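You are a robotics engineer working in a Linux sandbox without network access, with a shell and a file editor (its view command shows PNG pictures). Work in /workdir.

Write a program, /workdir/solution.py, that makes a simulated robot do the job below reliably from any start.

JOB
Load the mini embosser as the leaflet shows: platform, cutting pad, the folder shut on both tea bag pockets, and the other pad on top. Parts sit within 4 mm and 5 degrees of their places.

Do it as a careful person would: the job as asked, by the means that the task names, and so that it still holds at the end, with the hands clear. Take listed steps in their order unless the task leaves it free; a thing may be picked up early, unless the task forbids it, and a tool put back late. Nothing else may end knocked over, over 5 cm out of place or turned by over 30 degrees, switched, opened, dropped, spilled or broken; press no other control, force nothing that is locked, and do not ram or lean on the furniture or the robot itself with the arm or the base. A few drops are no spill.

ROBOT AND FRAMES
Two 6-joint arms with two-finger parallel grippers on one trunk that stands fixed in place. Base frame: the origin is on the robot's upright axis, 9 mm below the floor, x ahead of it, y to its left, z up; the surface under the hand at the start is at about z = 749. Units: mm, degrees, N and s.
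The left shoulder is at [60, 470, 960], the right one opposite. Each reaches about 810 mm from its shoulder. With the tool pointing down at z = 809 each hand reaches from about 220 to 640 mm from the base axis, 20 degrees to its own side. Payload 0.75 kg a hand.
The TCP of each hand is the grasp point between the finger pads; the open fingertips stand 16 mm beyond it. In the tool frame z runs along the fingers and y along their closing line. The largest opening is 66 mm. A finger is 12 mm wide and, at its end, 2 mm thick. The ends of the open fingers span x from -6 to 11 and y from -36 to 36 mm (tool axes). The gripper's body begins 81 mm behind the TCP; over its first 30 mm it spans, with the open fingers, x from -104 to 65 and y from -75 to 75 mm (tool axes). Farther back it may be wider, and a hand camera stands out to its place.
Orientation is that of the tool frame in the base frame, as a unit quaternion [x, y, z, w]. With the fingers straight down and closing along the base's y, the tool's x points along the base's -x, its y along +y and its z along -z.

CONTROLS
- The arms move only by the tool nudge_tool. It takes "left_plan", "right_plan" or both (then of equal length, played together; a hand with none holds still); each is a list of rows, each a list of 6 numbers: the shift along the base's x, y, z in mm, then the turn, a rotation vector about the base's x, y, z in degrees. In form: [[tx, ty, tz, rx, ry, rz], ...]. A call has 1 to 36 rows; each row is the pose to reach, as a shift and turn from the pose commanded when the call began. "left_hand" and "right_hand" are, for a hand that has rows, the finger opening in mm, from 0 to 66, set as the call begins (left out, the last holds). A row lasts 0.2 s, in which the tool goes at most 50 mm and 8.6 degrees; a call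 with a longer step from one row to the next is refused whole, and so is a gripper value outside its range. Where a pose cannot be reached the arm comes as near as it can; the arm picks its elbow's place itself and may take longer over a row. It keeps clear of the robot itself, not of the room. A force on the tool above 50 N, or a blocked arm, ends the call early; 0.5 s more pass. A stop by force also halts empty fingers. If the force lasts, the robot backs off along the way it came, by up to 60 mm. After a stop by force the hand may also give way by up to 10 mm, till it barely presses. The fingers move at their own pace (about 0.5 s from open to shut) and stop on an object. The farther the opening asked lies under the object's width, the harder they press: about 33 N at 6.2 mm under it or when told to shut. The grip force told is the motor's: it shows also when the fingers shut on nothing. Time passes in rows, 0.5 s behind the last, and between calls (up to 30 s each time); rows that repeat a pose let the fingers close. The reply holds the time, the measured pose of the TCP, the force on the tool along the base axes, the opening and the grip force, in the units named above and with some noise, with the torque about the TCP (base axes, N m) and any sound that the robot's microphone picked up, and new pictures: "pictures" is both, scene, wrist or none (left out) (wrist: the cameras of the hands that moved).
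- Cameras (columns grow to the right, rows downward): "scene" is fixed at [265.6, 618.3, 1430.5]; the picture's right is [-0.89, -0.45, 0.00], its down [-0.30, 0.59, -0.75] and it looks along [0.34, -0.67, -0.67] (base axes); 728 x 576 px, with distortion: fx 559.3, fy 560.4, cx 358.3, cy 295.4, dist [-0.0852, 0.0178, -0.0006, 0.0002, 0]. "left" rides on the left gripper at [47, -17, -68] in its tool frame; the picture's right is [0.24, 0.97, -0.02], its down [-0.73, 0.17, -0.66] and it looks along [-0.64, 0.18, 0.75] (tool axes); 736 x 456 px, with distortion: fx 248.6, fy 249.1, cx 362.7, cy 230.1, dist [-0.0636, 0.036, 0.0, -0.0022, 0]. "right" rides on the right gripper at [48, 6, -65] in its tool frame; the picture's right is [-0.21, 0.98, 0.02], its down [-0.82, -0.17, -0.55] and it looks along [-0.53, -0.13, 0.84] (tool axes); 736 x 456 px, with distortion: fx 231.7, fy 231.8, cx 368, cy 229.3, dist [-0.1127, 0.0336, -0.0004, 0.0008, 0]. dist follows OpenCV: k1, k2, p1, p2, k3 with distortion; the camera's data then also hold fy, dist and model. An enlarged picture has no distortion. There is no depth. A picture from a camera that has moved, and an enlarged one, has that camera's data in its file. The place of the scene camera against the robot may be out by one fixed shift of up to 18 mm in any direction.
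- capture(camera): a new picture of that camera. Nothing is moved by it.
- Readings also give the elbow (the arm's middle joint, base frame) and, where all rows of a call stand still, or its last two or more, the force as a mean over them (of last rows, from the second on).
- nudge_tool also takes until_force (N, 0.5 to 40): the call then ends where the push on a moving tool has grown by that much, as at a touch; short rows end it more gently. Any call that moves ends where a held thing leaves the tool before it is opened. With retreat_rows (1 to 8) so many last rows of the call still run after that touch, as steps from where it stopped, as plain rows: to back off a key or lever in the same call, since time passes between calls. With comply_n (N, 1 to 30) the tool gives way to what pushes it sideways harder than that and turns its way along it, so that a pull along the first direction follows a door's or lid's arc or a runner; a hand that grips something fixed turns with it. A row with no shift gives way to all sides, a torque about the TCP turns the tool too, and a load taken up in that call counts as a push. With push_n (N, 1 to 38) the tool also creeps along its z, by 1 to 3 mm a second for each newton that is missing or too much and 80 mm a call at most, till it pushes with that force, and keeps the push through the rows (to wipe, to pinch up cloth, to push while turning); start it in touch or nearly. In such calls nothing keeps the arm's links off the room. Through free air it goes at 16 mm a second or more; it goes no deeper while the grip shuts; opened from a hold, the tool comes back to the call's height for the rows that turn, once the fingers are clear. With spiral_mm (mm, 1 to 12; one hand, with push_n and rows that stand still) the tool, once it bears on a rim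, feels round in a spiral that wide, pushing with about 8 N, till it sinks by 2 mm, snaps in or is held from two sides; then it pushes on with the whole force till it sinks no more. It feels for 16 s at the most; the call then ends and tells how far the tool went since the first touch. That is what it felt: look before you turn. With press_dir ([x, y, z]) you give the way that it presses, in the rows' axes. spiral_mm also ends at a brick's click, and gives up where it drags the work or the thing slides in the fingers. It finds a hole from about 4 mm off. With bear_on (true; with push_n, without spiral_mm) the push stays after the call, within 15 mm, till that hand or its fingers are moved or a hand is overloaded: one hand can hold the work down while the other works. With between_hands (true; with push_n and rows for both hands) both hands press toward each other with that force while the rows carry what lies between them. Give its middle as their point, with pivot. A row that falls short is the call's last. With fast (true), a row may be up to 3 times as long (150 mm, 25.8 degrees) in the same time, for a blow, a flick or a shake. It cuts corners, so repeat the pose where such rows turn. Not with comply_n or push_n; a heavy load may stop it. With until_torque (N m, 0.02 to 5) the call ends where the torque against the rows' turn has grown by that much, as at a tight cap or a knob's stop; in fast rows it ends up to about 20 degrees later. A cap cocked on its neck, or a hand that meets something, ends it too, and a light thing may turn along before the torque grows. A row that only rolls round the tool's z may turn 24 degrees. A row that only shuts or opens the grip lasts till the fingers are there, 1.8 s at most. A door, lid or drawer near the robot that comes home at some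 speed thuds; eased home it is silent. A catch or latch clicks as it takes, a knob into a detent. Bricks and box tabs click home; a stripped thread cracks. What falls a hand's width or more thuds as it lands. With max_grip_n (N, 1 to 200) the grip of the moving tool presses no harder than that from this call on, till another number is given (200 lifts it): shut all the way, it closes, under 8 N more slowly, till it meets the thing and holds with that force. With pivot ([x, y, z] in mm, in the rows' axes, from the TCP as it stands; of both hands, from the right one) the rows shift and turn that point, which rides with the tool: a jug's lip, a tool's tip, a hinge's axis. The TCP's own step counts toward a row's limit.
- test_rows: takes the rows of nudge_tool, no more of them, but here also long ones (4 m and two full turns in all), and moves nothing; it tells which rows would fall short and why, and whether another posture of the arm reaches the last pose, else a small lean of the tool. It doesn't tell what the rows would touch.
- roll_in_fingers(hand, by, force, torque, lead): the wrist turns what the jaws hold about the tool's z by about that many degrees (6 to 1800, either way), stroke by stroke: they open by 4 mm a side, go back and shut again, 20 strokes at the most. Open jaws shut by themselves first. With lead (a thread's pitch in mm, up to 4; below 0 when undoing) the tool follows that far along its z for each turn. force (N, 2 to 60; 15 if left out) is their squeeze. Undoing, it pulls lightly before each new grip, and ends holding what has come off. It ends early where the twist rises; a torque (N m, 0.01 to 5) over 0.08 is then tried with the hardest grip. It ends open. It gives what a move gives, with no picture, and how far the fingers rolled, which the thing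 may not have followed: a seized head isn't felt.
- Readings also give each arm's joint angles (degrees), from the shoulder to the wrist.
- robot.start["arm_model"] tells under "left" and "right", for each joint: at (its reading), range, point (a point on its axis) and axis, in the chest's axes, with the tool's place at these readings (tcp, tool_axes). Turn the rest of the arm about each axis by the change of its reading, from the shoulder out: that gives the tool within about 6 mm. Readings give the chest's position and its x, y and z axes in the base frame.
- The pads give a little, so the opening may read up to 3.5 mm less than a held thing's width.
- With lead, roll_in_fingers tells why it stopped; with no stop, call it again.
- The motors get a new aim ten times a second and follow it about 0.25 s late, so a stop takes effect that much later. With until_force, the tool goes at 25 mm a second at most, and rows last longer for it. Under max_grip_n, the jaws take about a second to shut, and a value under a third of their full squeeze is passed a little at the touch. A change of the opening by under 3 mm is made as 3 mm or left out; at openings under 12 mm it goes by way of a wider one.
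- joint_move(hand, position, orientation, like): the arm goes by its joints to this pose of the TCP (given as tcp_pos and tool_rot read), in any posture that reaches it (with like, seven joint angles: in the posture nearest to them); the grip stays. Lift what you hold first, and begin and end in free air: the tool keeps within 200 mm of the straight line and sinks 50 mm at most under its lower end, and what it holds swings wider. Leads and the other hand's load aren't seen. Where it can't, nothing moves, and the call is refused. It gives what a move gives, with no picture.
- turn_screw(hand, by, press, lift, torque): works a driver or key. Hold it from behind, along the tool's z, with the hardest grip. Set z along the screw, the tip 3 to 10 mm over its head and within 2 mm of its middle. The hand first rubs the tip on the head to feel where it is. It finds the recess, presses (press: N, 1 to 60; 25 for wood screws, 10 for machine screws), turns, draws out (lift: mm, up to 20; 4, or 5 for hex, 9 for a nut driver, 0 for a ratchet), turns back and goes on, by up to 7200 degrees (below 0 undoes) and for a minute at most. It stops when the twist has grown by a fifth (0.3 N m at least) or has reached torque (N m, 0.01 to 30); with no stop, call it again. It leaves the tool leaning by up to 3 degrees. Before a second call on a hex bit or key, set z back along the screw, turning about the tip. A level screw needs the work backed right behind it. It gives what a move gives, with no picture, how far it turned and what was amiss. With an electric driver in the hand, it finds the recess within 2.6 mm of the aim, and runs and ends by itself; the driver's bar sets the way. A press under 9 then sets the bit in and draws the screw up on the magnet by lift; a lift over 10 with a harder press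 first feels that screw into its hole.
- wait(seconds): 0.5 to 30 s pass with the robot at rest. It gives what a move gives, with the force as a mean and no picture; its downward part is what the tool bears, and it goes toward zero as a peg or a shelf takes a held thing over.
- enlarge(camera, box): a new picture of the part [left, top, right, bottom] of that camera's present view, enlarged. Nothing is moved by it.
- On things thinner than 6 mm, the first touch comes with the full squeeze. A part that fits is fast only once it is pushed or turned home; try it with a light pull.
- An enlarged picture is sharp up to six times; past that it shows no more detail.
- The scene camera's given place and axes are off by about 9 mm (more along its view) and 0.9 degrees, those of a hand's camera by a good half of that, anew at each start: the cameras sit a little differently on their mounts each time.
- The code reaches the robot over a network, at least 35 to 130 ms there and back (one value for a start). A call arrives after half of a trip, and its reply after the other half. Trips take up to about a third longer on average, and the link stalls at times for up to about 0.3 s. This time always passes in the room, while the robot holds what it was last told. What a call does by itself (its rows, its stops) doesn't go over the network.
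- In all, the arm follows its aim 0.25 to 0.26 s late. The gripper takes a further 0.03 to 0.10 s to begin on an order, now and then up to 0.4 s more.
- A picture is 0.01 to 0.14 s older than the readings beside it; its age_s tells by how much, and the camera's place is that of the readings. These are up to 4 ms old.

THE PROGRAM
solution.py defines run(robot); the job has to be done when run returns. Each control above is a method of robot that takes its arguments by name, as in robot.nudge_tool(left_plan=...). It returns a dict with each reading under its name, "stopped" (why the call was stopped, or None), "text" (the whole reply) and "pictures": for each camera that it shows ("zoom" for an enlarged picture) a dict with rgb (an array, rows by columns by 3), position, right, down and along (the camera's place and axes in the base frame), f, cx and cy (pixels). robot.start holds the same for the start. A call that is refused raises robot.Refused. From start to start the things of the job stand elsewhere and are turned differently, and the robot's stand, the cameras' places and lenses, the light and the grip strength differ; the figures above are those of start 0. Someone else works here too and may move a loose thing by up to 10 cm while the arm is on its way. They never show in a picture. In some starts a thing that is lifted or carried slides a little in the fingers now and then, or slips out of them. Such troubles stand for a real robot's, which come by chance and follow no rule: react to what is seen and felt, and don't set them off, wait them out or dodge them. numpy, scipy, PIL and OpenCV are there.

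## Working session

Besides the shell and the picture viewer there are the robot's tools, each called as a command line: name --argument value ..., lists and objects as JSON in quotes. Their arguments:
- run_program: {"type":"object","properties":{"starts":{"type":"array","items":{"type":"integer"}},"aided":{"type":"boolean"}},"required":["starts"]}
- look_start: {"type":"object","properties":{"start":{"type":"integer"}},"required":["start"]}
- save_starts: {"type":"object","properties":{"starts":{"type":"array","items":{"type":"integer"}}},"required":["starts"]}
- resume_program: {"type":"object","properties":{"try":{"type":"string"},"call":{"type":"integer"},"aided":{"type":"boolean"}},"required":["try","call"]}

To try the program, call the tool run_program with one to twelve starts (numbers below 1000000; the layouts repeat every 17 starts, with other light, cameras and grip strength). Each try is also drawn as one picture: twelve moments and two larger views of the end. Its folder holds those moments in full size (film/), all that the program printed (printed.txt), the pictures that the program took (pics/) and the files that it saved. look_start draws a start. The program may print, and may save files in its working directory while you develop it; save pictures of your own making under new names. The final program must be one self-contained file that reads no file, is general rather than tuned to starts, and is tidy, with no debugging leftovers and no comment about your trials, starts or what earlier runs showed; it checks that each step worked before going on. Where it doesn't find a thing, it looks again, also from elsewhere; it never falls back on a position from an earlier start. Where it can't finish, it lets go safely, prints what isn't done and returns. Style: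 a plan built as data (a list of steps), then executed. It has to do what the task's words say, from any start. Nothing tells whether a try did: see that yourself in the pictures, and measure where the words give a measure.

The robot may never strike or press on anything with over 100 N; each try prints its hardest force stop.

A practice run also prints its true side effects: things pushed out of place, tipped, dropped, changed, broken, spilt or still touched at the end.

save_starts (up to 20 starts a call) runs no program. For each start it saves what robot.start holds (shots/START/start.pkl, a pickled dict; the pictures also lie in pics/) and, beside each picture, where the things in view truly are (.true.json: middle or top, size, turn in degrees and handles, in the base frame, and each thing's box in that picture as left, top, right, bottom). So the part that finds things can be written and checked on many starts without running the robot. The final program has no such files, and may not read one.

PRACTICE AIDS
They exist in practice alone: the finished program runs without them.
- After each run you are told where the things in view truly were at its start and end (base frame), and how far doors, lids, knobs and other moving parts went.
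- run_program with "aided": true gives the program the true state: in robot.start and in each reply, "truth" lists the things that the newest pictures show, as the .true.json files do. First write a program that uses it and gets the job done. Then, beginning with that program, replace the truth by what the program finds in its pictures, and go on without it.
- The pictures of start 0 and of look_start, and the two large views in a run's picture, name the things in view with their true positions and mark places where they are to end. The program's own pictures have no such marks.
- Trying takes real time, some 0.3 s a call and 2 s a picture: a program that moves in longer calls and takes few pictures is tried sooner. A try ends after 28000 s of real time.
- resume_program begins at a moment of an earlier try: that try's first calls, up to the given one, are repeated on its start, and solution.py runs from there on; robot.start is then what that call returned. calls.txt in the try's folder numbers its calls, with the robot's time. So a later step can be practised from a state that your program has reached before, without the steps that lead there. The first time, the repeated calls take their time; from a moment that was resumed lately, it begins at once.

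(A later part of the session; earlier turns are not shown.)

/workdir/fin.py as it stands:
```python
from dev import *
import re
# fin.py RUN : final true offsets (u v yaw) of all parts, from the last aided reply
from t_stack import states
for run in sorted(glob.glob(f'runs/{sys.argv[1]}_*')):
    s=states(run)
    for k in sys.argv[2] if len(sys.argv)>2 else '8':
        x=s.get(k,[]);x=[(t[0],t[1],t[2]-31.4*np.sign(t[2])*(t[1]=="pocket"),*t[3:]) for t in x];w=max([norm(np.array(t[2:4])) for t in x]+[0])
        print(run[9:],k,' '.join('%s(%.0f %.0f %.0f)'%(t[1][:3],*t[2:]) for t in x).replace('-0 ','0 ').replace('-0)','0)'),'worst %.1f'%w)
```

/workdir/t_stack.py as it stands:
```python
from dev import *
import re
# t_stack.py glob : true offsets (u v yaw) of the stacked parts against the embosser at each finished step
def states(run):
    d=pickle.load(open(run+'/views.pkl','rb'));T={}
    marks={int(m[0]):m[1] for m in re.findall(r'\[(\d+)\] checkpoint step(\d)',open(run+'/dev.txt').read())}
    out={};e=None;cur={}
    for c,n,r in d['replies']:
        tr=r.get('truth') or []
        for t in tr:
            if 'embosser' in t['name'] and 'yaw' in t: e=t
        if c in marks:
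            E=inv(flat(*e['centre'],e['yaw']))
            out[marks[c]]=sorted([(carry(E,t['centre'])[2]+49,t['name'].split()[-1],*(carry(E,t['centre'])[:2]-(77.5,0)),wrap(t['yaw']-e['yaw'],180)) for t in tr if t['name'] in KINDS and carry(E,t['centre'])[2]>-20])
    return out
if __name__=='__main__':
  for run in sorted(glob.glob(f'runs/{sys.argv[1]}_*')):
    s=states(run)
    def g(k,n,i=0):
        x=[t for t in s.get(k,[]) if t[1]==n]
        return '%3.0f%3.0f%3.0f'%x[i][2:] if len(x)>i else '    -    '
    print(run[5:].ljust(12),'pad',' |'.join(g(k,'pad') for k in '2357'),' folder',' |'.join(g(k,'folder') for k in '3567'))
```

run_program --starts '[46,47,48,49,50,51,52,53]' --aided true

```text
start 46: the program ran to its end; ended at 520 s after 234 calls; force stops 0; side effects: none; picture: runs/058_start46/film.png
truly, at the start (base frame, mm): mini platform middle [595.0, -225.0, 763.0], turned 81.0 degrees; mini cutting pad middle [506.0, -286.0, 768.0], turned -86.0 degrees; mini embossing folder middle [349.0, 158.0, 769.0], turned -85.0 degrees; small tea bag pocket middle [368.0, -1.0, 767.0], turned -80.0 degrees; small tea bag pocket middle [378.0, -116.0, 767.0], turned -88.0 degrees; mini cutting pad middle [403.0, -294.0, 768.0], turned -84.0 degrees; mini folder flap middle [405.0, 162.0, 769.0], turned to 180.0 degrees (shut 0.0, open 180.0); mini crank middle [530.0, 29.0, 822.0], turned to -0.0 degrees (shut 0.0, open 360.0); mini embosser middle [554.0, 2.0, 805.0], turned -85.0 degrees; grey project board middle [484.0, -67.0, 756.0], turned -85.0 degrees
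truly, at the end (base frame, mm): mini platform middle [560.0, -75.0, 793.0], turned -85.0 degrees; mini cutting pad middle [561.0, -74.0, 810.0], turned -85.0 degrees; mini embossing folder middle [560.0, -75.0, 804.0], turned -86.0 degrees; small tea bag pocket middle [564.0, -106.0, 806.0], turned -85.0 degrees; small tea bag pocket middle [559.0, -44.0, 806.0], turned -86.0 degrees; mini cutting pad middle [561.0, -75.0, 801.0], turned -86.0 degrees; mini folder flap middle [560.0, -75.0, 807.0], turned to -0.0 degrees (shut 0.0, open 180.0); grey project board middle [484.0, -67.0, 756.0], turned -85.0 degrees; mini crank middle [530.0, 29.0, 822.0], turned to -0.2 degrees (shut 0.0, open 360.0); mini embosser middle [554.0, 2.0, 805.0], turned -85.0 degrees; leaflet middle [787.0, -2.0, 877.0], turned -80.0 degrees
truly, parts that move: mini folder flap turns from 0 (shut) to 180 (open) degrees: 180 at the start, -0 to 180 on the way, -0 at the end; mini crank turns from 0 (shut) to 360 (open) degrees: -0 at the start, -0.2 to -0 on the way, -0.2 at the end; mini roller turns from 0 (shut) to 360 (open) degrees: -0 at the start, -0.2 to -0 on the way, -0.2 at the end

start 47: the program ran to its end; ended at 512 s after 243 calls; force stops 0; side effects: none; picture: runs/058_start47/film.png
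truly, at the start (base frame, mm): mini platform middle [577.0, -267.0, 762.0], turned 83.0 degrees; mini cutting pad middle [485.0, -269.0, 767.0], turned -94.0 degrees; mini embossing folder middle [390.0, 195.0, 769.0], turned -102.0 degrees; small tea bag pocket middle [390.0, 32.0, 766.0], turned -88.0 degrees; small tea bag pocket middle [383.0, -82.0, 766.0], turned -96.0 degrees; mini cutting pad middle [382.0, -263.0, 767.0], turned -92.0 degrees; mini folder flap middle [446.0, 183.0, 769.0], turned to 180.0 degrees (shut 0.0, open 180.0); mini crank middle [554.0, 40.0, 822.0], turned to -0.0 degrees (shut 0.0, open 360.0); mini embosser middle [573.0, 9.0, 804.0], turned -93.0 degrees; grey project board middle [495.0, -49.0, 755.0], turned -93.0 degrees; mini roller middle [575.0, 32.0, 775.0], turned to -0.0 degrees (shut 0.0, open 360.0)
truly, at the end (base frame, mm): mini platform middle [570.0, -68.0, 792.0], turned -94.0 degrees; mini cutting pad middle [570.0, -68.0, 800.0], turned -94.0 degrees; mini embossing folder middle [569.0, -67.0, 803.0], turned -94.0 degrees; small tea bag pocket middle [574.0, -37.0, 805.0], turned -94.0 degrees; small tea bag pocket middle [568.0, -98.0, 805.0], turned -93.0 degrees; mini cutting pad middle [570.0, -68.0, 809.0], turned -94.0 degrees; mini folder flap middle [569.0, -67.0, 807.0], turned to -0.0 degrees (shut 0.0, open 180.0); grey project board middle [495.0, -49.0, 755.0], turned -93.0 degrees; mini crank middle [554.0, 40.0, 822.0], turned to -0.2 degrees (shut 0.0, open 360.0); mini embosser middle [573.0, 9.0, 804.0], turned -93.0 degrees; leaflet middle [771.0, -25.0, 876.0], turned -96.0 degrees
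truly, parts that move: mini folder flap turns from 0 (shut) to 180 (open) degrees: 180 at the start, -0 to 180 on the way, -0 at the end; mini crank turns from 0 (shut) to 360 (open) degrees: -0 at the start, -0.2 to -0 on the way, -0.2 at the end; mini roller turns from 0 (shut) to 360 (open) degrees: -0 at the start, -0.2 to -0 on the way, -0.2 at the end

start 48: the program ran to its end; ended at 554 s after 259 calls; force stops 0; side effects: none; picture: runs/058_start48/film.png
truly, at the start (base frame, mm): mini platform middle [558.0, -349.0, 751.0], turned 80.0 degrees; mini cutting pad middle [453.0, -316.0, 756.0], turned -97.0 degrees; mini embossing folder middle [378.0, 143.0, 757.0], turned 99.0 degrees; small tea bag pocket middle [370.0, -11.0, 755.0], turned -91.0 degrees; small tea bag pocket middle [358.0, -126.0, 755.0], turned -99.0 degrees; mini cutting pad middle [350.0, -306.0, 756.0], turned -95.0 degrees; mini folder flap middle [322.0, 134.0, 757.0], turned to 180.0 degrees (shut 0.0, open 180.0); mini crank middle [535.0, -11.0, 810.0], turned to -0.0 degrees (shut 0.0, open 360.0); mini embosser middle [553.0, -42.0, 793.0], turned -96.0 degrees; mini roller middle [555.0, -20.0, 763.0], turned to -0.0 degrees (shut 0.0, open 360.0); grey project board middle [472.0, -97.0, 744.0], turned -96.0 degrees; leaflet middle [757.0, -171.0, 865.0], turned -98.0 degrees
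truly, at the end (base frame, mm): mini platform middle [544.0, -120.0, 781.0], turned -96.0 degrees; mini cutting pad middle [543.0, -118.0, 789.0], turned -96.0 degrees; mini embossing folder middle [545.0, -119.0, 792.0], turned -97.0 degrees; small tea bag pocket middle [549.0, -88.0, 793.0], turned -99.0 degrees; small tea bag pocket middle [540.0, -151.0, 793.0], turned -98.0 degrees; mini cutting pad middle [543.0, -118.0, 798.0], turned -95.0 degrees; mini folder flap middle [545.0, -119.0, 795.0], turned to -0.0 degrees (shut 0.0, open 180.0); grey project board middle [471.0, -99.0, 744.0], turned -96.0 degrees; mini crank middle [534.0, -13.0, 810.0], turned to -0.2 degrees (shut 0.0, open 360.0); mini embosser middle [552.0, -44.0, 793.0], turned -96.0 degrees; leaflet middle [757.0, -171.0, 865.0], turned -98.0 degrees
truly, parts that move: mini folder flap turns from 0 (shut) to 180 (open) degrees: 180 at the start, -0 to 180 on the way, -0 at the end; mini crank turns from 0 (shut) to 360 (open) degrees: -0 at the start, -0.2 to -0 on the way, -0.2 at the end; mini roller turns from 0 (shut) to 360 (open) degrees: -0 at the start, -0.2 to -0 on the way, -0.2 at the end

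start 49: the program ran to its end; ended at 669 s after 285 calls; force stops 0; side effects: none; picture: runs/058_start49/film.png
truly, at the start (base frame, mm): mini platform middle [622.0, -311.0, 757.0], turned -168.0 degrees; mini cutting pad middle [475.0, -256.0, 762.0], turned -90.0 degrees; mini embossing folder middle [347.0, 195.0, 763.0], turned 106.0 degrees; small tea bag pocket middle [358.0, 37.0, 761.0], turned -84.0 degrees; small tea bag pocket middle [360.0, -78.0, 761.0], turned -92.0 degrees; mini cutting pad middle [372.0, -258.0, 762.0], turned -88.0 degrees; mini folder flap middle [293.0, 179.0, 763.0], turned to 180.0 degrees (shut 0.0, open 180.0); mini crank middle [522.0, 56.0, 816.0], turned to -0.0 degrees (shut 0.0, open 360.0); mini embosser middle [543.0, 27.0, 799.0], turned -89.0 degrees; mini roller middle [543.0, 50.0, 769.0], turned to -0.0 degrees (shut 0.0, open 360.0); grey project board middle [469.0, -36.0, 750.0], turned -89.0 degrees
truly, at the end (base frame, mm): mini platform middle [544.0, -50.0, 787.0], turned -90.0 degrees; mini cutting pad middle [544.0, -50.0, 795.0], turned -89.0 degrees; mini embossing folder middle [544.0, -51.0, 798.0], turned -91.0 degrees; small tea bag pocket middle [542.0, -19.0, 799.0], turned -90.0 degrees; small tea bag pocket middle [545.0, -83.0, 800.0], turned -91.0 degrees; mini cutting pad middle [544.0, -50.0, 804.0], turned -89.0 degrees; mini folder flap middle [544.0, -51.0, 801.0], turned to -0.0 degrees (shut 0.0, open 180.0); grey project board middle [469.0, -38.0, 750.0], turned -89.0 degrees; mini crank middle [521.0, 55.0, 816.0], turned to -0.3 degrees (shut 0.0, open 360.0); mini embosser middle [543.0, 26.0, 799.0], turned -89.0 degrees; mini roller middle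 [543.0, 48.0, 769.0], turned to -0.3 degrees (shut 0.0, open 360.0); leaflet middle [773.0, -14.0, 871.0], turned -80.0 degrees
truly, parts that move: mini folder flap turns from 0 (shut) to 180 (open) degrees: 180 at the start, -0 to 180 on the way, -0 at the end; mini crank turns from 0 (shut) to 360 (open) degrees: -0 at the start, -0.3 to -0 on the way, -0.3 at the end; mini roller turns from 0 (shut) to 360 (open) degrees: -0 at the start, -0.3 to -0 on the way, -0.3 at the end

start 50: the program ran to its end; ended at 523 s after 234 calls; force stops 0; side effects: none; picture: runs/058_start50/film.png
truly, at the start (base frame, mm): mini platform middle [385.0, -124.0, 761.0], turned 94.0 degrees; mini cutting pad middle [414.0, -296.0, 765.0], turned -91.0 degrees; mini embossing folder middle [298.0, 160.0, 767.0], turned -93.0 degrees; small tea bag pocket middle [301.0, -1.0, 764.0], turned -85.0 degrees; small tea bag pocket middle [301.0, -116.0, 764.0], turned -93.0 degrees; mini cutting pad middle [311.0, -296.0, 765.0], turned -89.0 degrees; mini crank middle [464.0, 16.0, 820.0], turned to -0.0 degrees (shut 0.0, open 360.0); mini folder flap middle [355.0, 157.0, 767.0], turned to 180.0 degrees (shut 0.0, open 180.0); mini embosser middle [486.0, -13.0, 803.0], turned -90.0 degrees; mini roller middle [486.0, 9.0, 773.0], turned to -0.0 degrees (shut 0.0, open 360.0); grey project board middle [411.0, -76.0, 754.0], turned -90.0 degrees; leaflet middle [701.0, -3.0, 874.0], turned -87.0 degrees
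truly, at the end (base frame, mm): mini platform middle [485.0, -90.0, 791.0], turned -90.0 degrees; mini cutting pad middle [485.0, -91.0, 799.0], turned -90.0 degrees; mini embossing folder middle [486.0, -91.0, 801.0], turned -89.0 degrees; small tea bag pocket middle [484.0, -60.0, 803.0], turned -88.0 degrees; small tea bag pocket middle [487.0, -123.0, 803.0], turned -88.0 degrees; mini cutting pad middle [485.0, -90.0, 808.0], turned -90.0 degrees; mini folder flap middle [486.0, -91.0, 805.0], turned to -0.0 degrees (shut 0.0, open 180.0); grey project board middle [411.0, -76.0, 754.0], turned -90.0 degrees; mini crank middle [464.0, 16.0, 820.0], turned to -0.1 degrees (shut 0.0, open 360.0); mini embosser middle [486.0, -13.0, 803.0], turned -90.0 degrees; mini roller middle [486.0, 9.0, 773.0], turned to -0.1 degrees (shut 0.0, open 360.0); leaflet middle [701.0, -3.0, 874.0], turned -87.0 degrees
truly, parts that move: mini crank turns from 0 (shut) to 360 (open) degrees: -0 at the start, -0.1 to -0 on the way, -0.1 at the end; mini folder flap turns from 0 (shut) to 180 (open) degrees: 180 at the start, -0 to 180 on the way, -0 at the end; mini roller turns from 0 (shut) to 360 (open) degrees: -0 at the start, -0.1 to -0 on the way, -0.1 at the end

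start 51: the program ran to its end; ended at 525 s after 220 calls; force stops 0; side effects: none; picture: runs/058_start51/film.png
truly, at the start (base frame, mm): mini platform middle [603.0, -328.0, 768.0], turned 96.0 degrees; mini cutting pad middle [505.0, -263.0, 772.0], turned -89.0 degrees; mini embossing folder middle [374.0, 188.0, 774.0], turned 93.0 degrees; small tea bag pocket middle [384.0, 29.0, 771.0], turned -83.0 degrees; small tea bag pocket middle [387.0, -86.0, 771.0], turned -91.0 degrees; mini cutting pad middle [402.0, -266.0, 772.0], turned -88.0 degrees; mini folder flap middle [317.0, 185.0, 774.0], turned to 180.0 degrees (shut 0.0, open 180.0); mini crank middle [548.0, 50.0, 827.0], turned to -0.0 degrees (shut 0.0, open 360.0); mini embosser middle [570.0, 21.0, 810.0], turned -88.0 degrees; mini roller middle [569.0, 44.0, 780.0], turned to -0.0 degrees (shut 0.0, open 360.0); grey project board middle [496.0, -43.0, 761.0], turned -88.0 degrees
truly, at the end (base frame, mm): mini platform middle [572.0, -55.0, 798.0], turned -88.0 degrees; mini cutting pad middle [572.0, -57.0, 815.0], turned -89.0 degrees; mini embossing folder middle [571.0, -57.0, 808.0], turned -89.0 degrees; small tea bag pocket middle [571.0, -88.0, 810.0], turned -89.0 degrees; small tea bag pocket middle [569.0, -23.0, 810.0], turned -89.0 degrees; mini cutting pad middle [572.0, -56.0, 806.0], turned -88.0 degrees; mini folder flap middle [571.0, -57.0, 812.0], turned to -0.0 degrees (shut 0.0, open 180.0); grey project board middle [496.0, -43.0, 761.0], turned -88.0 degrees; mini crank middle [548.0, 50.0, 827.0], turned to -0.1 degrees (shut 0.0, open 360.0); mini embosser middle [570.0, 21.0, 810.0], turned -88.0 degrees; mini roller middle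 [569.0, 44.0, 780.0], turned to -0.1 degrees (shut 0.0, open 360.0)
truly, parts that move: mini folder flap turns from 0 (shut) to 180 (open) degrees: 180 at the start, -0 to 180 on the way, -0 at the end; mini crank turns from 0 (shut) to 360 (open) degrees: -0 at the start, -0.1 to -0 on the way, -0.1 at the end; mini roller turns from 0 (shut) to 360 (open) degrees: -0 at the start, -0.1 to -0 on the way, -0.1 at the end

start 52: the program ran to its end; ended at 441 s after 183 calls; force stops 0; side effects: none; picture: runs/058_start52/film.png
truly, at the start (base frame, mm): mini platform middle [489.0, -397.0, 752.0], turned -93.0 degrees; mini cutting pad middle [387.0, -361.0, 757.0], turned -94.0 degrees; mini embossing folder middle [292.0, 102.0, 758.0], turned -89.0 degrees; small tea bag pocket middle [291.0, -60.0, 756.0], turned -88.0 degrees; small tea bag pocket middle [284.0, -175.0, 756.0], turned -96.0 degrees; mini cutting pad middle [284.0, -355.0, 757.0], turned -92.0 degrees; mini crank middle [455.0, -52.0, 811.0], turned to -0.0 degrees (shut 0.0, open 360.0); mini folder flap middle [349.0, 103.0, 758.0], turned to 180.0 degrees (shut 0.0, open 180.0); mini embosser middle [475.0, -83.0, 794.0], turned -93.0 degrees; mini roller middle [476.0, -60.0, 764.0], turned to -0.0 degrees (shut 0.0, open 360.0); grey project board middle [396.0, -141.0, 745.0], turned -93.0 degrees; leaflet middle [700.0, -86.0, 866.0], turned -103.0 degrees
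truly, at the end (base frame, mm): mini platform middle [471.0, -159.0, 782.0], turned -94.0 degrees; mini cutting pad middle [471.0, -160.0, 790.0], turned -93.0 degrees; mini embossing folder middle [471.0, -159.0, 793.0], turned -93.0 degrees; small tea bag pocket middle [473.0, -129.0, 794.0], turned -94.0 degrees; small tea bag pocket middle [468.0, -190.0, 794.0], turned -93.0 degrees; mini cutting pad middle [471.0, -160.0, 799.0], turned -94.0 degrees; mini folder flap middle [471.0, -159.0, 796.0], turned to -0.0 degrees (shut 0.0, open 180.0); grey project board middle [396.0, -141.0, 745.0], turned -93.0 degrees; mini crank middle [455.0, -52.0, 811.0], turned to -0.1 degrees (shut 0.0, open 360.0); mini embosser middle [475.0, -83.0, 794.0], turned -93.0 degrees
truly, parts that move: mini crank turns from 0 (shut) to 360 (open) degrees: -0 at the start, -0.1 to -0 on the way, -0.1 at the end; mini folder flap turns from 0 (shut) to 180 (open) degrees: 180 at the start, -0 to 180 on the way, -0 at the end; mini roller turns from 0 (shut) to 360 (open) degrees: -0 at the start, -0.1 to -0 on the way, -0.1 at the end

start 53: the program ran to its end; ended at 571 s after 219 calls; force stops 0; side effects: none; picture: runs/058_start53/film.png
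truly, at the start (base frame, mm): mini platform middle [612.0, -231.0, 758.0], turned 86.0 degrees; mini cutting pad middle [499.0, -276.0, 763.0], turned -84.0 degrees; mini embossing folder middle [332.0, 167.0, 764.0], turned 94.0 degrees; small tea bag pocket middle [353.0, 5.0, 762.0], turned -78.0 degrees; small tea bag pocket middle [366.0, -110.0, 762.0], turned -86.0 degrees; mini cutting pad middle [397.0, -287.0, 763.0], turned -82.0 degrees; mini folder flap middle [275.0, 163.0, 764.0], turned to 180.0 degrees (shut 0.0, open 180.0); mini crank middle [514.0, 40.0, 818.0], turned to -0.0 degrees (shut 0.0, open 360.0); grey project board middle [471.0, -57.0, 751.0], turned -83.0 degrees; mini embosser middle [538.0, 13.0, 800.0], turned -83.0 degrees; mini roller middle [536.0, 36.0, 771.0], turned to -0.0 degrees (shut 0.0, open 360.0)
truly, at the end (base frame, mm): mini platform middle [546.0, -64.0, 788.0], turned -83.0 degrees; mini cutting pad middle [499.0, -275.0, 763.0], turned -84.0 degrees; mini embossing folder middle [332.0, 167.0, 764.0], turned 94.0 degrees; small tea bag pocket middle [353.0, 5.0, 762.0], turned -78.0 degrees; small tea bag pocket middle [363.0, -94.0, 762.0], turned -75.0 degrees; mini cutting pad middle [547.0, -63.0, 796.0], turned -83.0 degrees; mini folder flap middle [275.0, 163.0, 764.0], turned to 180.0 degrees (shut 0.0, open 180.0); grey project board middle [471.0, -57.0, 751.0], turned -83.0 degrees; mini crank middle [514.0, 40.0, 818.0], turned to -0.1 degrees (shut 0.0, open 360.0); mini embosser middle [538.0, 13.0, 800.0], turned -83.0 degrees; mini roller middle [536.0, 36.0, 771.0], turned to -0.1 degrees (shut 0.0, open 360.0); leaflet middle [745.0, -4.0, 872.0], turned -81.0 degrees
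truly, parts that move: mini folder flap turns from 0 (shut) to 180 (open) degrees: 180 at the start, 180 to 180 on the way, 180 at the end; mini crank turns from 0 (shut) to 360 (open) degrees: -0 at the start, -0.1 to -0 on the way, -0.1 at the end; mini roller turns from 0 (shut) to 360 (open) degrees: -0 at the start, -0.1 to -0 on the way, -0.1 at the end
```

```bash
cd /workdir && cat runs/058_start53/dev.txt | cut -c1-220 | tail -60; tail -5 runs/058_start53/printed.txt; python3 fin.py 058 8
```

```text
[30] took platform [216.6  90.4  13. ] 169.5 t0 TRUE[219.  87.   7.] 169.0 t0  open 57.2 28.5 held [-5.84  0.   -7.38]
[31]  hand [0. 0. 0.] droop 0 [219.1  86.6  27.2] 169.2 t1 TRUE[220.  85.  21.] 169.0 t0 
[32] !! stopped in row 17 (right hand): the held thing left the tool; the commanded pose is now the measured one []
[32] PRINT the platform on the embosser's bed: the right arm did not get there: stopped in row 17 (right hand): the held thing left the tool; the commanded pose is now the measured one
[40] CHECK platform None TRUE[236.  86.  11.] 76.0 t3   
[53] took platform [235.2  86.4  16.4] 75.0 t0 TRUE[236.  86.  11.] 76.0 t3  open 57.2 28.5 held [-4.84  0.   -8.83]
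[54]  hand [-0.5  0.   0. ] droop 0 [235.1  85.9  28.5] 75.7 t0 TRUE[236.  84.  26.] 75.0 t3 
[59]  hand [2.5 0.  0. ] droop 0 [252.4  80.3  21.4] -0.1 t0 TRUE[255.  78.  15.] 0.0 t4 
[75] took platform [257.3  80.7  12.9] 0.3 t0 TRUE[257.  78.   8.] 0.0 t0  open 57.2 28.8 held [ 2.49  0.   -2.65]
[76]  hand [0. 0. 0.] droop 0 [256.9  79.4  33.7] 0.3 t0 TRUE[257.  77.  28.] 0.0 t1 
[77]  hand [0. 0. 0.] droop 0 [180.6  74.7  56.5] 0.0 t0 TRUE[181.  73.  51.] 0.0 t0 
[84]  hand [0. 0. 0.] droop 0 [14.5 75.1 54.1] 0.1 t0 TRUE[15. 75. 49.] 0.0 t0 
[93] CHECK platform [14.9 73.8 43.7] 0.1 t0 TRUE[16. 74. 37.] 0.0 t0   
[93] checkpoint step1
[104] took cutting pad [220.5 -99.9  12.1] 0.9 t0 TRUE[ 219. -100.   11.] 1.0 t0  open 57.8 2.8 held [-0.4   0.   -6.19]
[105]  hand [0. 0. 0.] droop 0 [220.5 -98.7  43.2] 0.7 t0 TRUE[ 218. -100.   38.] 1.0 t3 
[106]  hand [0. 0. 0.] droop 0 [ 40.6 -28.7  72.7] -0.1 t0 TRUE[ 39. -29.  67.] 0.0 t2 
[111]  hand [0. 0. 0.] droop 0 [14.9 74.7 63.4] 0.1 t0 TRUE[14. 75. 58.] 0.0 t2 
[119] CHECK cutting pad [13.  75.  46.7] 0.0 t0 TRUE[15. 75. 45.] 0.0 t0   
[119] checkpoint step2
[124] PRINT the open folder on the pad: the folder is no longer where it was
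[132] CHECK folder None TRUE[-239. -111.   13.] 177.0 t0   
[137] PRINT the open folder on the pad: the folder is no longer where it was
[145] CHECK folder None TRUE[-239. -111.   13.] 177.0 t0   
[149] PRINT the open folder on the pad: the folder is no longer where it was
[157] CHECK folder None TRUE[-239. -111.   13.] 177.0 t0   
[161] PRINT the open folder on the pad: the folder is no longer where it was
[169] CHECK folder None TRUE[-239. -111.   13.] 177.0 t0   
[173] PRINT the open folder on the pad: the folder is no longer where it was
[181] CHECK folder None TRUE[-239. -111.   13.] 177.0 t0   
[185] PRINT the open folder on the pad: the folder is no longer where it was
[193] CHECK folder None TRUE[-239. -111.   13.] 177.0 t0   
[197] PRINT the open folder on the pad: the folder is no longer where it was
[205] CHECK folder None TRUE[-239. -111.   13.] 177.0 t0   
[210] PRINT the open folder on the pad: the folder is no longer where it was
[218] CHECK folder None TRUE[-239. -111.   13.] 177.0 t0   
[218] PRINT Stopped, as it did not work in several attempts. Not done: the open folder on the pad; the inner pocket in the folder; the outer pocket in the folder; the folder shut; the other pad on top; the stack squared 
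[219] cpu 63.771094501
start46 8 pla(0 -1 0) pad(0 0 -1) fol(0 -1 -1) poc(0 1 -1) poc(0 1 0) pad(-1 0 0) worst 1.2
start47 8 pla(0 1 -1) pad(0 1 -1) fol(-1 0 -1) poc(0 3 -1) poc(-2 1 0) pad(0 1 -1) worst 3.4
start48 8 pla(-1 0 0) pad(-3 -1 0) fol(-2 1 -1) poc(-2 2 -3) poc(-1 -1 -2) pad(-3 -1 1) worst 3.2
start49 8 pla(-1 0 -1) pad(-1 0 0) fol(0 0 -2) poc(-1 -2 -1) poc(0 0 -2) pad(-1 0 0) worst 2.1
start50 8 pla(0 -1 0) pad(0 -1 0) fol(0 0 1) poc(1 -2 2) poc(1 1 2) pad(0 -1 0) worst 2.2
start51 8 pla(-1 -1 0) pad(0 -1 0) fol(0 -2 -1) poc(-2 -3 -1) poc(0 -3 -1) pad(1 -1 -1) worst 3.3
start52 8 pla(-1 0 -1) pad(0 0 0) fol(-1 0 0) poc(0 0 -1) poc(-2 -1 0) pad(0 0 -1) worst 2.2
start53 8  worst 0.0
```

```bash
cd /workdir && wc src/*.py && cat src/h_parts.py
```

```text
   33   356  1962 src/a2_const.py
   18   119   720 src/a_head.py
  100   350  2816 src/b_geom.py
   85   545  4333 src/c_view.py
   67   522  3862 src/d2_edges.py
  196  1456 10456 src/d_grid.py
   54   307  2669 src/e_kin.py
  111   635  5331 src/f_calib.py
  272  1548 13394 src/g_arm.py
  319  2344 16762 src/h_parts.py
  192  1266 10365 src/i_bench.py
  244  1685 11943 src/j_carry.py
  165  1047  7695 src/k_folder.py
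  128   758  6176 src/l_plan.py
 1984 12938 98484 total

# ---------------------------------------------------------------- finding the parts

class Kind(NamedTuple):
    """A flat part. Its pose is that of the middle of its top, with x along its length."""
    name: str
    length: float
    width: float
    thickness: float
    corner: float       # how much of each edge is lost to its corners
    shade: tuple        # the range of its brightness, as the log of a multiple of the board's
    opacity: float = 1.0
    sense: int = 0      # 1 if it is always brighter than what lies round it
    green: bool = False
    bends: bool = False


PLATFORM = Kind("platform", 146, 58, 13.5, 3, (.15, 3))
PAD = Kind("cutting pad", 146, 58, 3, 7, (0, .5), .45, bends=True)
FOLDER = Kind("folder", 132, 57.4, 2, 2, (.45, 3), .9, sense=1)
FLAP = Kind("flap", 132, 56, 2, 2, (0, 3), .4)
POCKET = Kind("pocket", 58, 44, 1, 2, (-1, 3), green=True, bends=True)
HINGE = (0.0, 27.8, 1.0)


def flap_pose(folder, angle):
    """The flap's inner face when it stands open by that angle."""
    return folder @ pose(HINGE, rot((180 - angle, 0, 0))) @ pose((0, 28.5, -1))


def outline(kind, frame, eye, bow=0.0):
    """Probes round a part as seen from the eye: its far, near, right and left edge."""
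    eye, probes = carry(inv(frame), eye), []
    half = np.array([kind.length, kind.width, 0]) / 2
    for out in np.array([(0, 1, 0), (0, -1, 0), (1, 0, 0), (-1, 0, 0)]):
        along = np.abs(out[[1, 0, 2]]) * half
        edge = stroke(out * half - along, out * half + along, out, 3.5, kind.corner)
        if (eye - out * half) @ out > 0:
            edge[::1 if kind.thickness < 5 else 2, :, 2] -= kind.thickness
        edge[..., 2] -= kind.bends * bow * np.abs(edge[..., 0] / half[0]) ** 1.6
        probes.append(edge)
    return [carry(frame, edge) for edge in probes]


def fit_part(views, kind, frame, doubt, reaches=(7, 4, 3), edges=3, faint=0):
    """A part's pose fitted to at least so many of its edges, and how well they bear it out, from 0 to 1.

    The doubt is that of its shift and turn in its own axes, and of its bow. So many faint edges do not count.
    A green part is first fitted by its colour, as its print has edges too.
    """
    def probes(step, view):
        return np.vstack(outline(kind, frame @ moved(np.eye(4), step[:6]), view.frame[:3, 3], step[6]))

    step, doubt = np.zeros(7), np.maximum(doubt, .01)
    if kind.green:
        step, reaches = fit_edges([view.tinted() for view in views], probes, step, doubt, (18, 12, 8, 5, 3), 1, .05)[0], (3, 3)
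    step, _, met, seen = fit_edges(views, probes, step, doubt, reaches, kind.sense)
    ends = np.cumsum([len(edge) for edge in outline(kind, frame, frame[:3, 3])])[:-1]
    shares = sorted(hits.sum() / tries.sum() for hits, tries in zip(np.split(met, ends), np.split(seen, ends))
                    if tries.sum() > 5)[faint:]
    return frame @ moved(np.eye(4), step[:6]), (shares[0] + np.mean(shares)) / 2 if len(shares) >= edges else 0.0


class Chart:
    """Several views laid together on a level plane: edge directions, and colours against the board's."""

    CELL = 2.0

    def __init__(self, views, middle, half):
        self.corner = np.array([middle[0] - half[0], middle[1] - half[1], middle[2]])
        total = count = 0
        for view in views:
            fine, valid = view.from_above(pose(middle), *half, self.CELL / 2)
            plain = cv2.morphologyEx(np.log(fine + 12), cv2.MORPH_OPEN, np.ones((4, 4), np.uint8), anchor=(1, 1))
            plain = cv2.GaussianBlur(np.roll(plain, (1, 1), (0, 1)), (0, 0), 1.3)[::2, ::2]
            valid = cv2.erode(valid.astype(np.uint8), np.ones((9, 9), np.uint8))[::2, ::2, None]
            down, right = np.gradient(plain, axis=(0, 1))
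            twice = ((right + 1j * down) ** 2).mean(2)
            twice /= np.abs(twice) + .022 ** 2
            total = total + np.dstack([twice.real, twice.imag, plain - view.ground()]) * valid
            count = count + valid.astype(np.float32)
        mean = (total / np.maximum(count, 1)).astype(np.float32)
        self.edges, self.colour, self.valid = mean[..., :2], mean[..., 2:], count[..., 0] > 0

    def matches(self, kind):
        """Where the colour is the part's."""
        shade = self.colour.mean(2)
        green = self.colour[..., 1] - self.colour[..., 0] > .25
        return (shade > kind.shade[0]) & (shade < kind.shade[1]) & (green == kind.green)

    def candidates(self, kind, count):
        """The likeliest level poses of a part."""
        size = int(np.hypot(kind.length, kind.width) / 2 / self.CELL) + 2
        grid = lattice(size * self.CELL, size * self.CELL, self.CELL)[..., :2]
        colour = np.where(self.valid, self.matches(kind), .5).astype(np.float32)
        yaws, scores = np.arange(-90, 90, 3), []
        for yaw in yaws:
            x, y = np.moveaxis(np.abs(grid @ rot((0, 0, yaw))[:2, :2]) - (kind.length / 2, kind.width / 2), 2, 0)
            facing = self.edges @ rot((0, 0, 2 * yaw))[:2, 0].astype(np.float32)
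            terms = [(np.where(self.valid, np.maximum(sign * facing, 0) ** 2, .2).astype(np.float32),
                      np.exp(-.5 * (across / 1.3) ** 2) * (along < -kind.corner))
                     for sign, across, along in ((1, x, y), (-1, y, x))] + [(colour, (x < -2) & (y < -2))]
            scores.append(np.prod([cv2.filter2D(image, -1, (mask / mask.sum()).astype(np.float32))
                                   for image, mask in terms], 0))
        best, turn = np.max(scores, 0) * self.valid, np.argmax(scores, 0)
        for _ in range(count):
            row, col = np.unravel_index(best.argmax(), best.shape)
            yield flat(*(self.corner + np.array([col, row, 0]) * self.CELL), yaws[turn[row, col]])
            cv2.circle(best, (int(col), int(row)), int(.3 * kind.width / self.CELL), 0, -1)


def surface(views, frame, half_x, half_y):
    """A patch's brightness against the board's, its greenness, and how much print it bears."""
    found = []
    for view in views:
        colours, valid = view.from_above(frame, half_x, half_y, .8)
        if valid.mean() > .6:
            colours = np.log(colours + 12) - view.ground()
            grey = cv2.blur(colours.mean(2), (2, 2))
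            ink = cv2.morphologyEx(grey, cv2.MORPH_BLACKHAT, np.ones((1, 9), np.uint8))
            found.append((np.median(grey[valid]), np.median((colours[..., 1] - colours[..., 0])[valid]),
                          np.percentile(ink[valid], 70)))
    return np.median(found, 0) if found else np.full(3, np.nan)


def end_contrast(views, kind, frame):
    """By how much a part is brighter or greener than what lies beyond the less distinct of its ends."""
    steps = []
    for way in (frame, frame @ flat(0, 0, 0, 180)):
        inner, outer = (surface(views, way @ pose((kind.length / 2 + side, 0, 0)), 3, kind.width / 2 - 8) for side in (-5, 5))
        steps.append((inner - outer)[:2].max())
    return np.nan_to_num(steps, nan=1.0).min()


def flap_contrast(views, folder, angle):
    """How plainly the flap's free edges show where they would be at that angle, from 0 to 1."""
    steps = [0.0]
    for view in views:
        far, _, right, left = outline(FLAP, flap_pose(folder, angle), view.frame[:3, 3])
        slopes, _, _, seen = edge_profiles(view, np.vstack([far, right, left]), 3)
        steps += list(np.minimum(norm(slopes.sum(1) / 4)[seen] / .25, 1))
    return float(np.mean(steps))


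def identify(views, kind, frame):
    """The pose turned the right way round if what lies there looks like that part, or None.

    The platform's title and the folder's flap are on the +y side, a pocket's notch is at its +x end.
    """
    shade, green, _ = surface(views, frame, kind.length / 2 - 4, kind.width / 2 - 4)
    if not kind.shade[0] < shade < kind.shade[1] or (green > .25) != kind.green:
        return None
    ways = sorted((frame, frame @ flat(0, 0, 0, 180)), key=lambda way: abs(yaw_of(way)))
    if kind is POCKET:
        signs = [-surface(views, way @ pose((22, 0, 0)), 4, 14)[1] for way in ways]
        return ways[np.argmax(signs)] if np.ptp(signs) > .15 else None
    titles = [surface(views, way @ pose((0, 15.5, 0)), 54, 4)[2] for way in ways]
    if (np.ptp(titles) > .07) != (kind is PLATFORM):
        return None
    if kind is FOLDER:
        flaps = [flap_contrast(views, way, 180) for way in ways]
        return ways[np.argmax(flaps)] if np.ptp(flaps) > .15 else None
    return ways[np.argmax(titles)] if kind is PLATFORM else ways[0]


def confirm(views, kind, guess):
    """The pose of a part that lies about there, level or tipped, with its edges' score; or None."""
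    edges = 3 if len(views) > 1 else 4
    frame, score = fit_part(views, kind, guess, (4, 4, 5, 0, 0, 4, 1), (9, 5, 3), edges)
    if kind.green:
        other, other_score = fit_part(views, kind, frame, (4, 4, 6, 2, 8, 4, .3), edges=edges)
        if tilt_of(other) > 6 and other_score > score - .1:
            frame, score = other, other_score
    if score < .75:
        for tip in ((0, 0, 0), (22, 0, 0), (-22, 0, 0), (0, 14, 0), (0, -14, 0)):
            other, better = fit_part(views, kind, guess @ pose((0, 0, norm(tip) / 2), rot(tip)),
                                     (8, 8, 8, 8, 8, 5, 1), (14, 9, 5, 3), edges)
            if better > score + .12:
                frame, score = other, better - .1
    score *= min(end_contrast(views, kind, frame) / .15, 1)
    frame = identify(views, kind, frame) if score > .6 and frame[2, 3] > kind.thickness - 5 else None
    return None if frame is None else (frame, score)


def search(views, kind, middle, half, count=3):
    """The poses of all parts of a kind that show in a region, the surest first."""
    found = filter(None, (confirm(views, kind, guess) for guess in Chart(views, middle, half).candidates(kind, count)))
    frames = []
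    for frame, _ in sorted(found, key=lambda pair: -pair[1]):
        if all(norm(frame[:2, 3] - other[:2, 3]) > .6 * kind.width for other in frames):
            frames.append(frame)
    return frames


def beyond(kind, points):
    """How far points of a part's frame lie outside it."""
    return (np.abs(points[..., :2]) - (kind.length / 2, kind.width / 2)).max(-1)


def best_match(image, grid, weights):
    """The shift and turn at which weights(points) gather most from an image over the grid, and how much."""
    best = (np.eye(4), 0.0)
    for yaw in np.arange(-15, 15.1, .75):
        score = cv2.filter2D(image.astype(np.float32), -1, weights(grid @ rot((0, 0, yaw))).astype(np.float32),
                             borderType=cv2.BORDER_CONSTANT)
        if score.max() > best[1]:
            best = (flat(*grid.reshape(-1, 3)[score.argmax()], yaw), float(score.max()))
    return best


def new_layer(before, after, kind, place, pockets=()):
    """The pose of a pale layer that was laid near its place between two views from one spot, or None.

    What is overexposed in the first view may be brighter than it shows. Pockets may hide much of the layer.
    """
    half, cell = (kind.length / 2 + 30, kind.width / 2 + 24), .5
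    (old, was_seen), (new, is_seen) = (view.from_above(place, *half, cell, ()) for view in (before, after))
    was_white, is_white = (cv2.dilate(image, np.ones((3, 3), np.uint8)) > 248 for image in (old, new))
    old, new = (cv2.GaussianBlur(image, (0, 0), 1.2) for image in (old, new))
    valid = cv2.erode((was_seen & is_seen).astype(np.uint8), np.ones((7, 7), np.uint8)).astype(bool)
    grid = lattice(*half, cell)
    for pocket in pockets:
        valid &= beyond(POCKET, carry(inv(pocket) @ place, grid)) > 1.5
    core = valid & (beyond(kind, grid) < (-1 if pockets else -8))
    if core.sum() < 1000:
        return None
    plain, telling = core & ~(was_white | is_white).all(-1), core & ~(was_white & is_white).all(-1)
    old *= np.median(((new + 12) / (old + 12))[valid & (beyond(kind, grid) > 8)], 0)
    veiled = old * (1 - kind.opacity)
    veiled += np.median((new - veiled)[plain if plain.sum() > 200 and kind.opacity < .8 else core], 0)
    models = (np.where(was_white, np.maximum(model, new), model).clip(0, 255) for model in (old, veiled))
    bare, covered = (norm(np.log((new + 12) / (model + 12))) / np.sqrt(3) for model in models)

    def weights(points):
        mask = np.clip(.5 - beyond(kind, points) / cell, 0, 1)
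        return mask / mask.sum()

    step, score = best_match((bare - covered) / (bare + covered + .04) * valid, grid, weights)
    return place @ step if score > .11 * max(telling.sum() / core.sum(), .4) else None


def change(before, after, plane, half_x, half_y):
    """How much the colours differ over a good part of a patch between two views from one spot."""
    (old, was_seen), (new, is_seen) = (view.from_above(plane, half_x, half_y, .8) for view in (before, after))
    step = np.abs(np.log((new + 12) / (old + 12)) - after.ground() + before.ground()).mean(2) * (was_seen & is_seen)
    return float(np.percentile(cv2.morphologyEx(step, cv2.MORPH_OPEN, np.ones((3, 3), np.uint8)), 80))


def greenness(view, plane, half, cell):
    colours, valid = view.from_above(plane, *half, cell, ())
    return cv2.GaussianBlur(np.log((colours[..., 1] + 12) / (colours[..., 0] + 12)), (0, 0), 1.2), valid


def against_rim(outside, cell, inner, rim):
    """Weights that set a shape against its rim, from how far each point lies outside it and which points count."""
    inner, rim = np.clip(.5 - outside / cell, 0, 1) * inner, np.clip(.5 + outside / cell, 0, 1) * rim
    return inner / inner.sum() - rim / rim.sum()


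def see_bed(view, guess):
    """How the embosser stands against its plan, from the lip of its green cover and from its rails; or None.

    The guess stays unless the view plainly shows otherwise. The lip's far end does not count: the flap may veil it.
    """
    half, cell, lip, end = (45, 85), .5, pose(COVER_LIP), BED_ENDS[1]
    green, valid = greenness(view, guess @ lip, half, cell)

    def weights(points):
        front, side = points[..., 0], -points[..., 1] - RAIL_OUTER
        along, corner = (abs(front) < 4) & (abs(side + 30) < 30), (abs(side) < 8) & (abs(front + 3) < 2.5)
        return (2 * against_rim(front, cell, along, along) + against_rim(side, cell, corner, corner)) / 3

    step, score = best_match((green - np.median(green)).clip(0, .25) * valid, lattice(*half, cell), weights)
    if score < .14:
        return None
    rails = [stroke((-35, BED_V + side * RAIL_OUTER, RAIL_TOP), (end, BED_V + side * RAIL_OUTER, RAIL_TOP), (0, side, 0))
             for side in (-1, 1)]

    def bed(shift):
        return guess @ lip @ flat(step[0, 3], shift[0], 0, shift[1]) @ inv(lip)

    starts = [(0, 0)] * bool(abs(step[1, 3]) < 4) + [(step[1, 3], yaw_of(step) + turn) for turn in (0, -2, 2)]
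    for start in starts:
        shift, _, met, _ = fit_edges([view], lambda shift, _: carry(bed(shift), np.vstack(rails)), start, (2, 1.5),
                                     (6, 4, 3), 1, .15)
        miss = between(*(frame @ pose((STACK_U, BED_V, 0)) for frame in (guess, bed(shift))))[[0, 1, 5]] * (.6, 1, 1)
        if met[:len(rails[0])].mean() > .7:
            return bed(shift) if norm(miss) > 1.7 else guess
    return guess @ lip @ step @ inv(lip) if norm(step[:2, 3]) > 6 else guess


def veiled_pockets(view, place, pockets):
    """How pockets that lay round a place have since been shifted together, and how green they still show."""
    half, cell = (100, 56), .5
    grid, (green, valid) = lattice(*half, cell), greenness(view, place, half, cell)
    low, high = np.percentile(green[beyond(FOLDER, grid) < 0], (20, 80))

    def weights(points):
        near = [carry(inv(pocket) @ place, points) for pocket in pockets]
        outside = np.min([beyond(POCKET, own) for own in near], 0)
        notched = np.any([(own[..., 0] > 8) & (beyond(POCKET, own) < 0) for own in near], 0)
        return against_rim(outside, cell, ~notched, outside < 4)

    step, score = best_match((green.clip(low, high) - low) * valid, grid, weights)
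    return place @ step @ inv(place), score


def pattern(view, frame, half_x, half_y):
    """The fine pattern on a patch, at two points to the millimetre."""
    colours, valid = view.from_above(frame, half_x, half_y, .5, ())
    colours = np.log(colours + 12)
    return (cv2.GaussianBlur(colours, (0, 0), 2) - cv2.GaussianBlur(colours, (0, 0), 8)) * valid[..., None]


def slid_by(kind, before, was, after, guess):
    """How far along its length a printed part lies from a guess, by its pattern in an earlier view; or None."""
    half = kind.width / 2 - 7
    scores = cv2.matchTemplate(pattern(after, guess, 36, half + 3), pattern(before, was, 22, half), cv2.TM_CCORR_NORMED)
    return scores.max(0).argmax() / 2 - 14 if scores.max() > .55 else None
```

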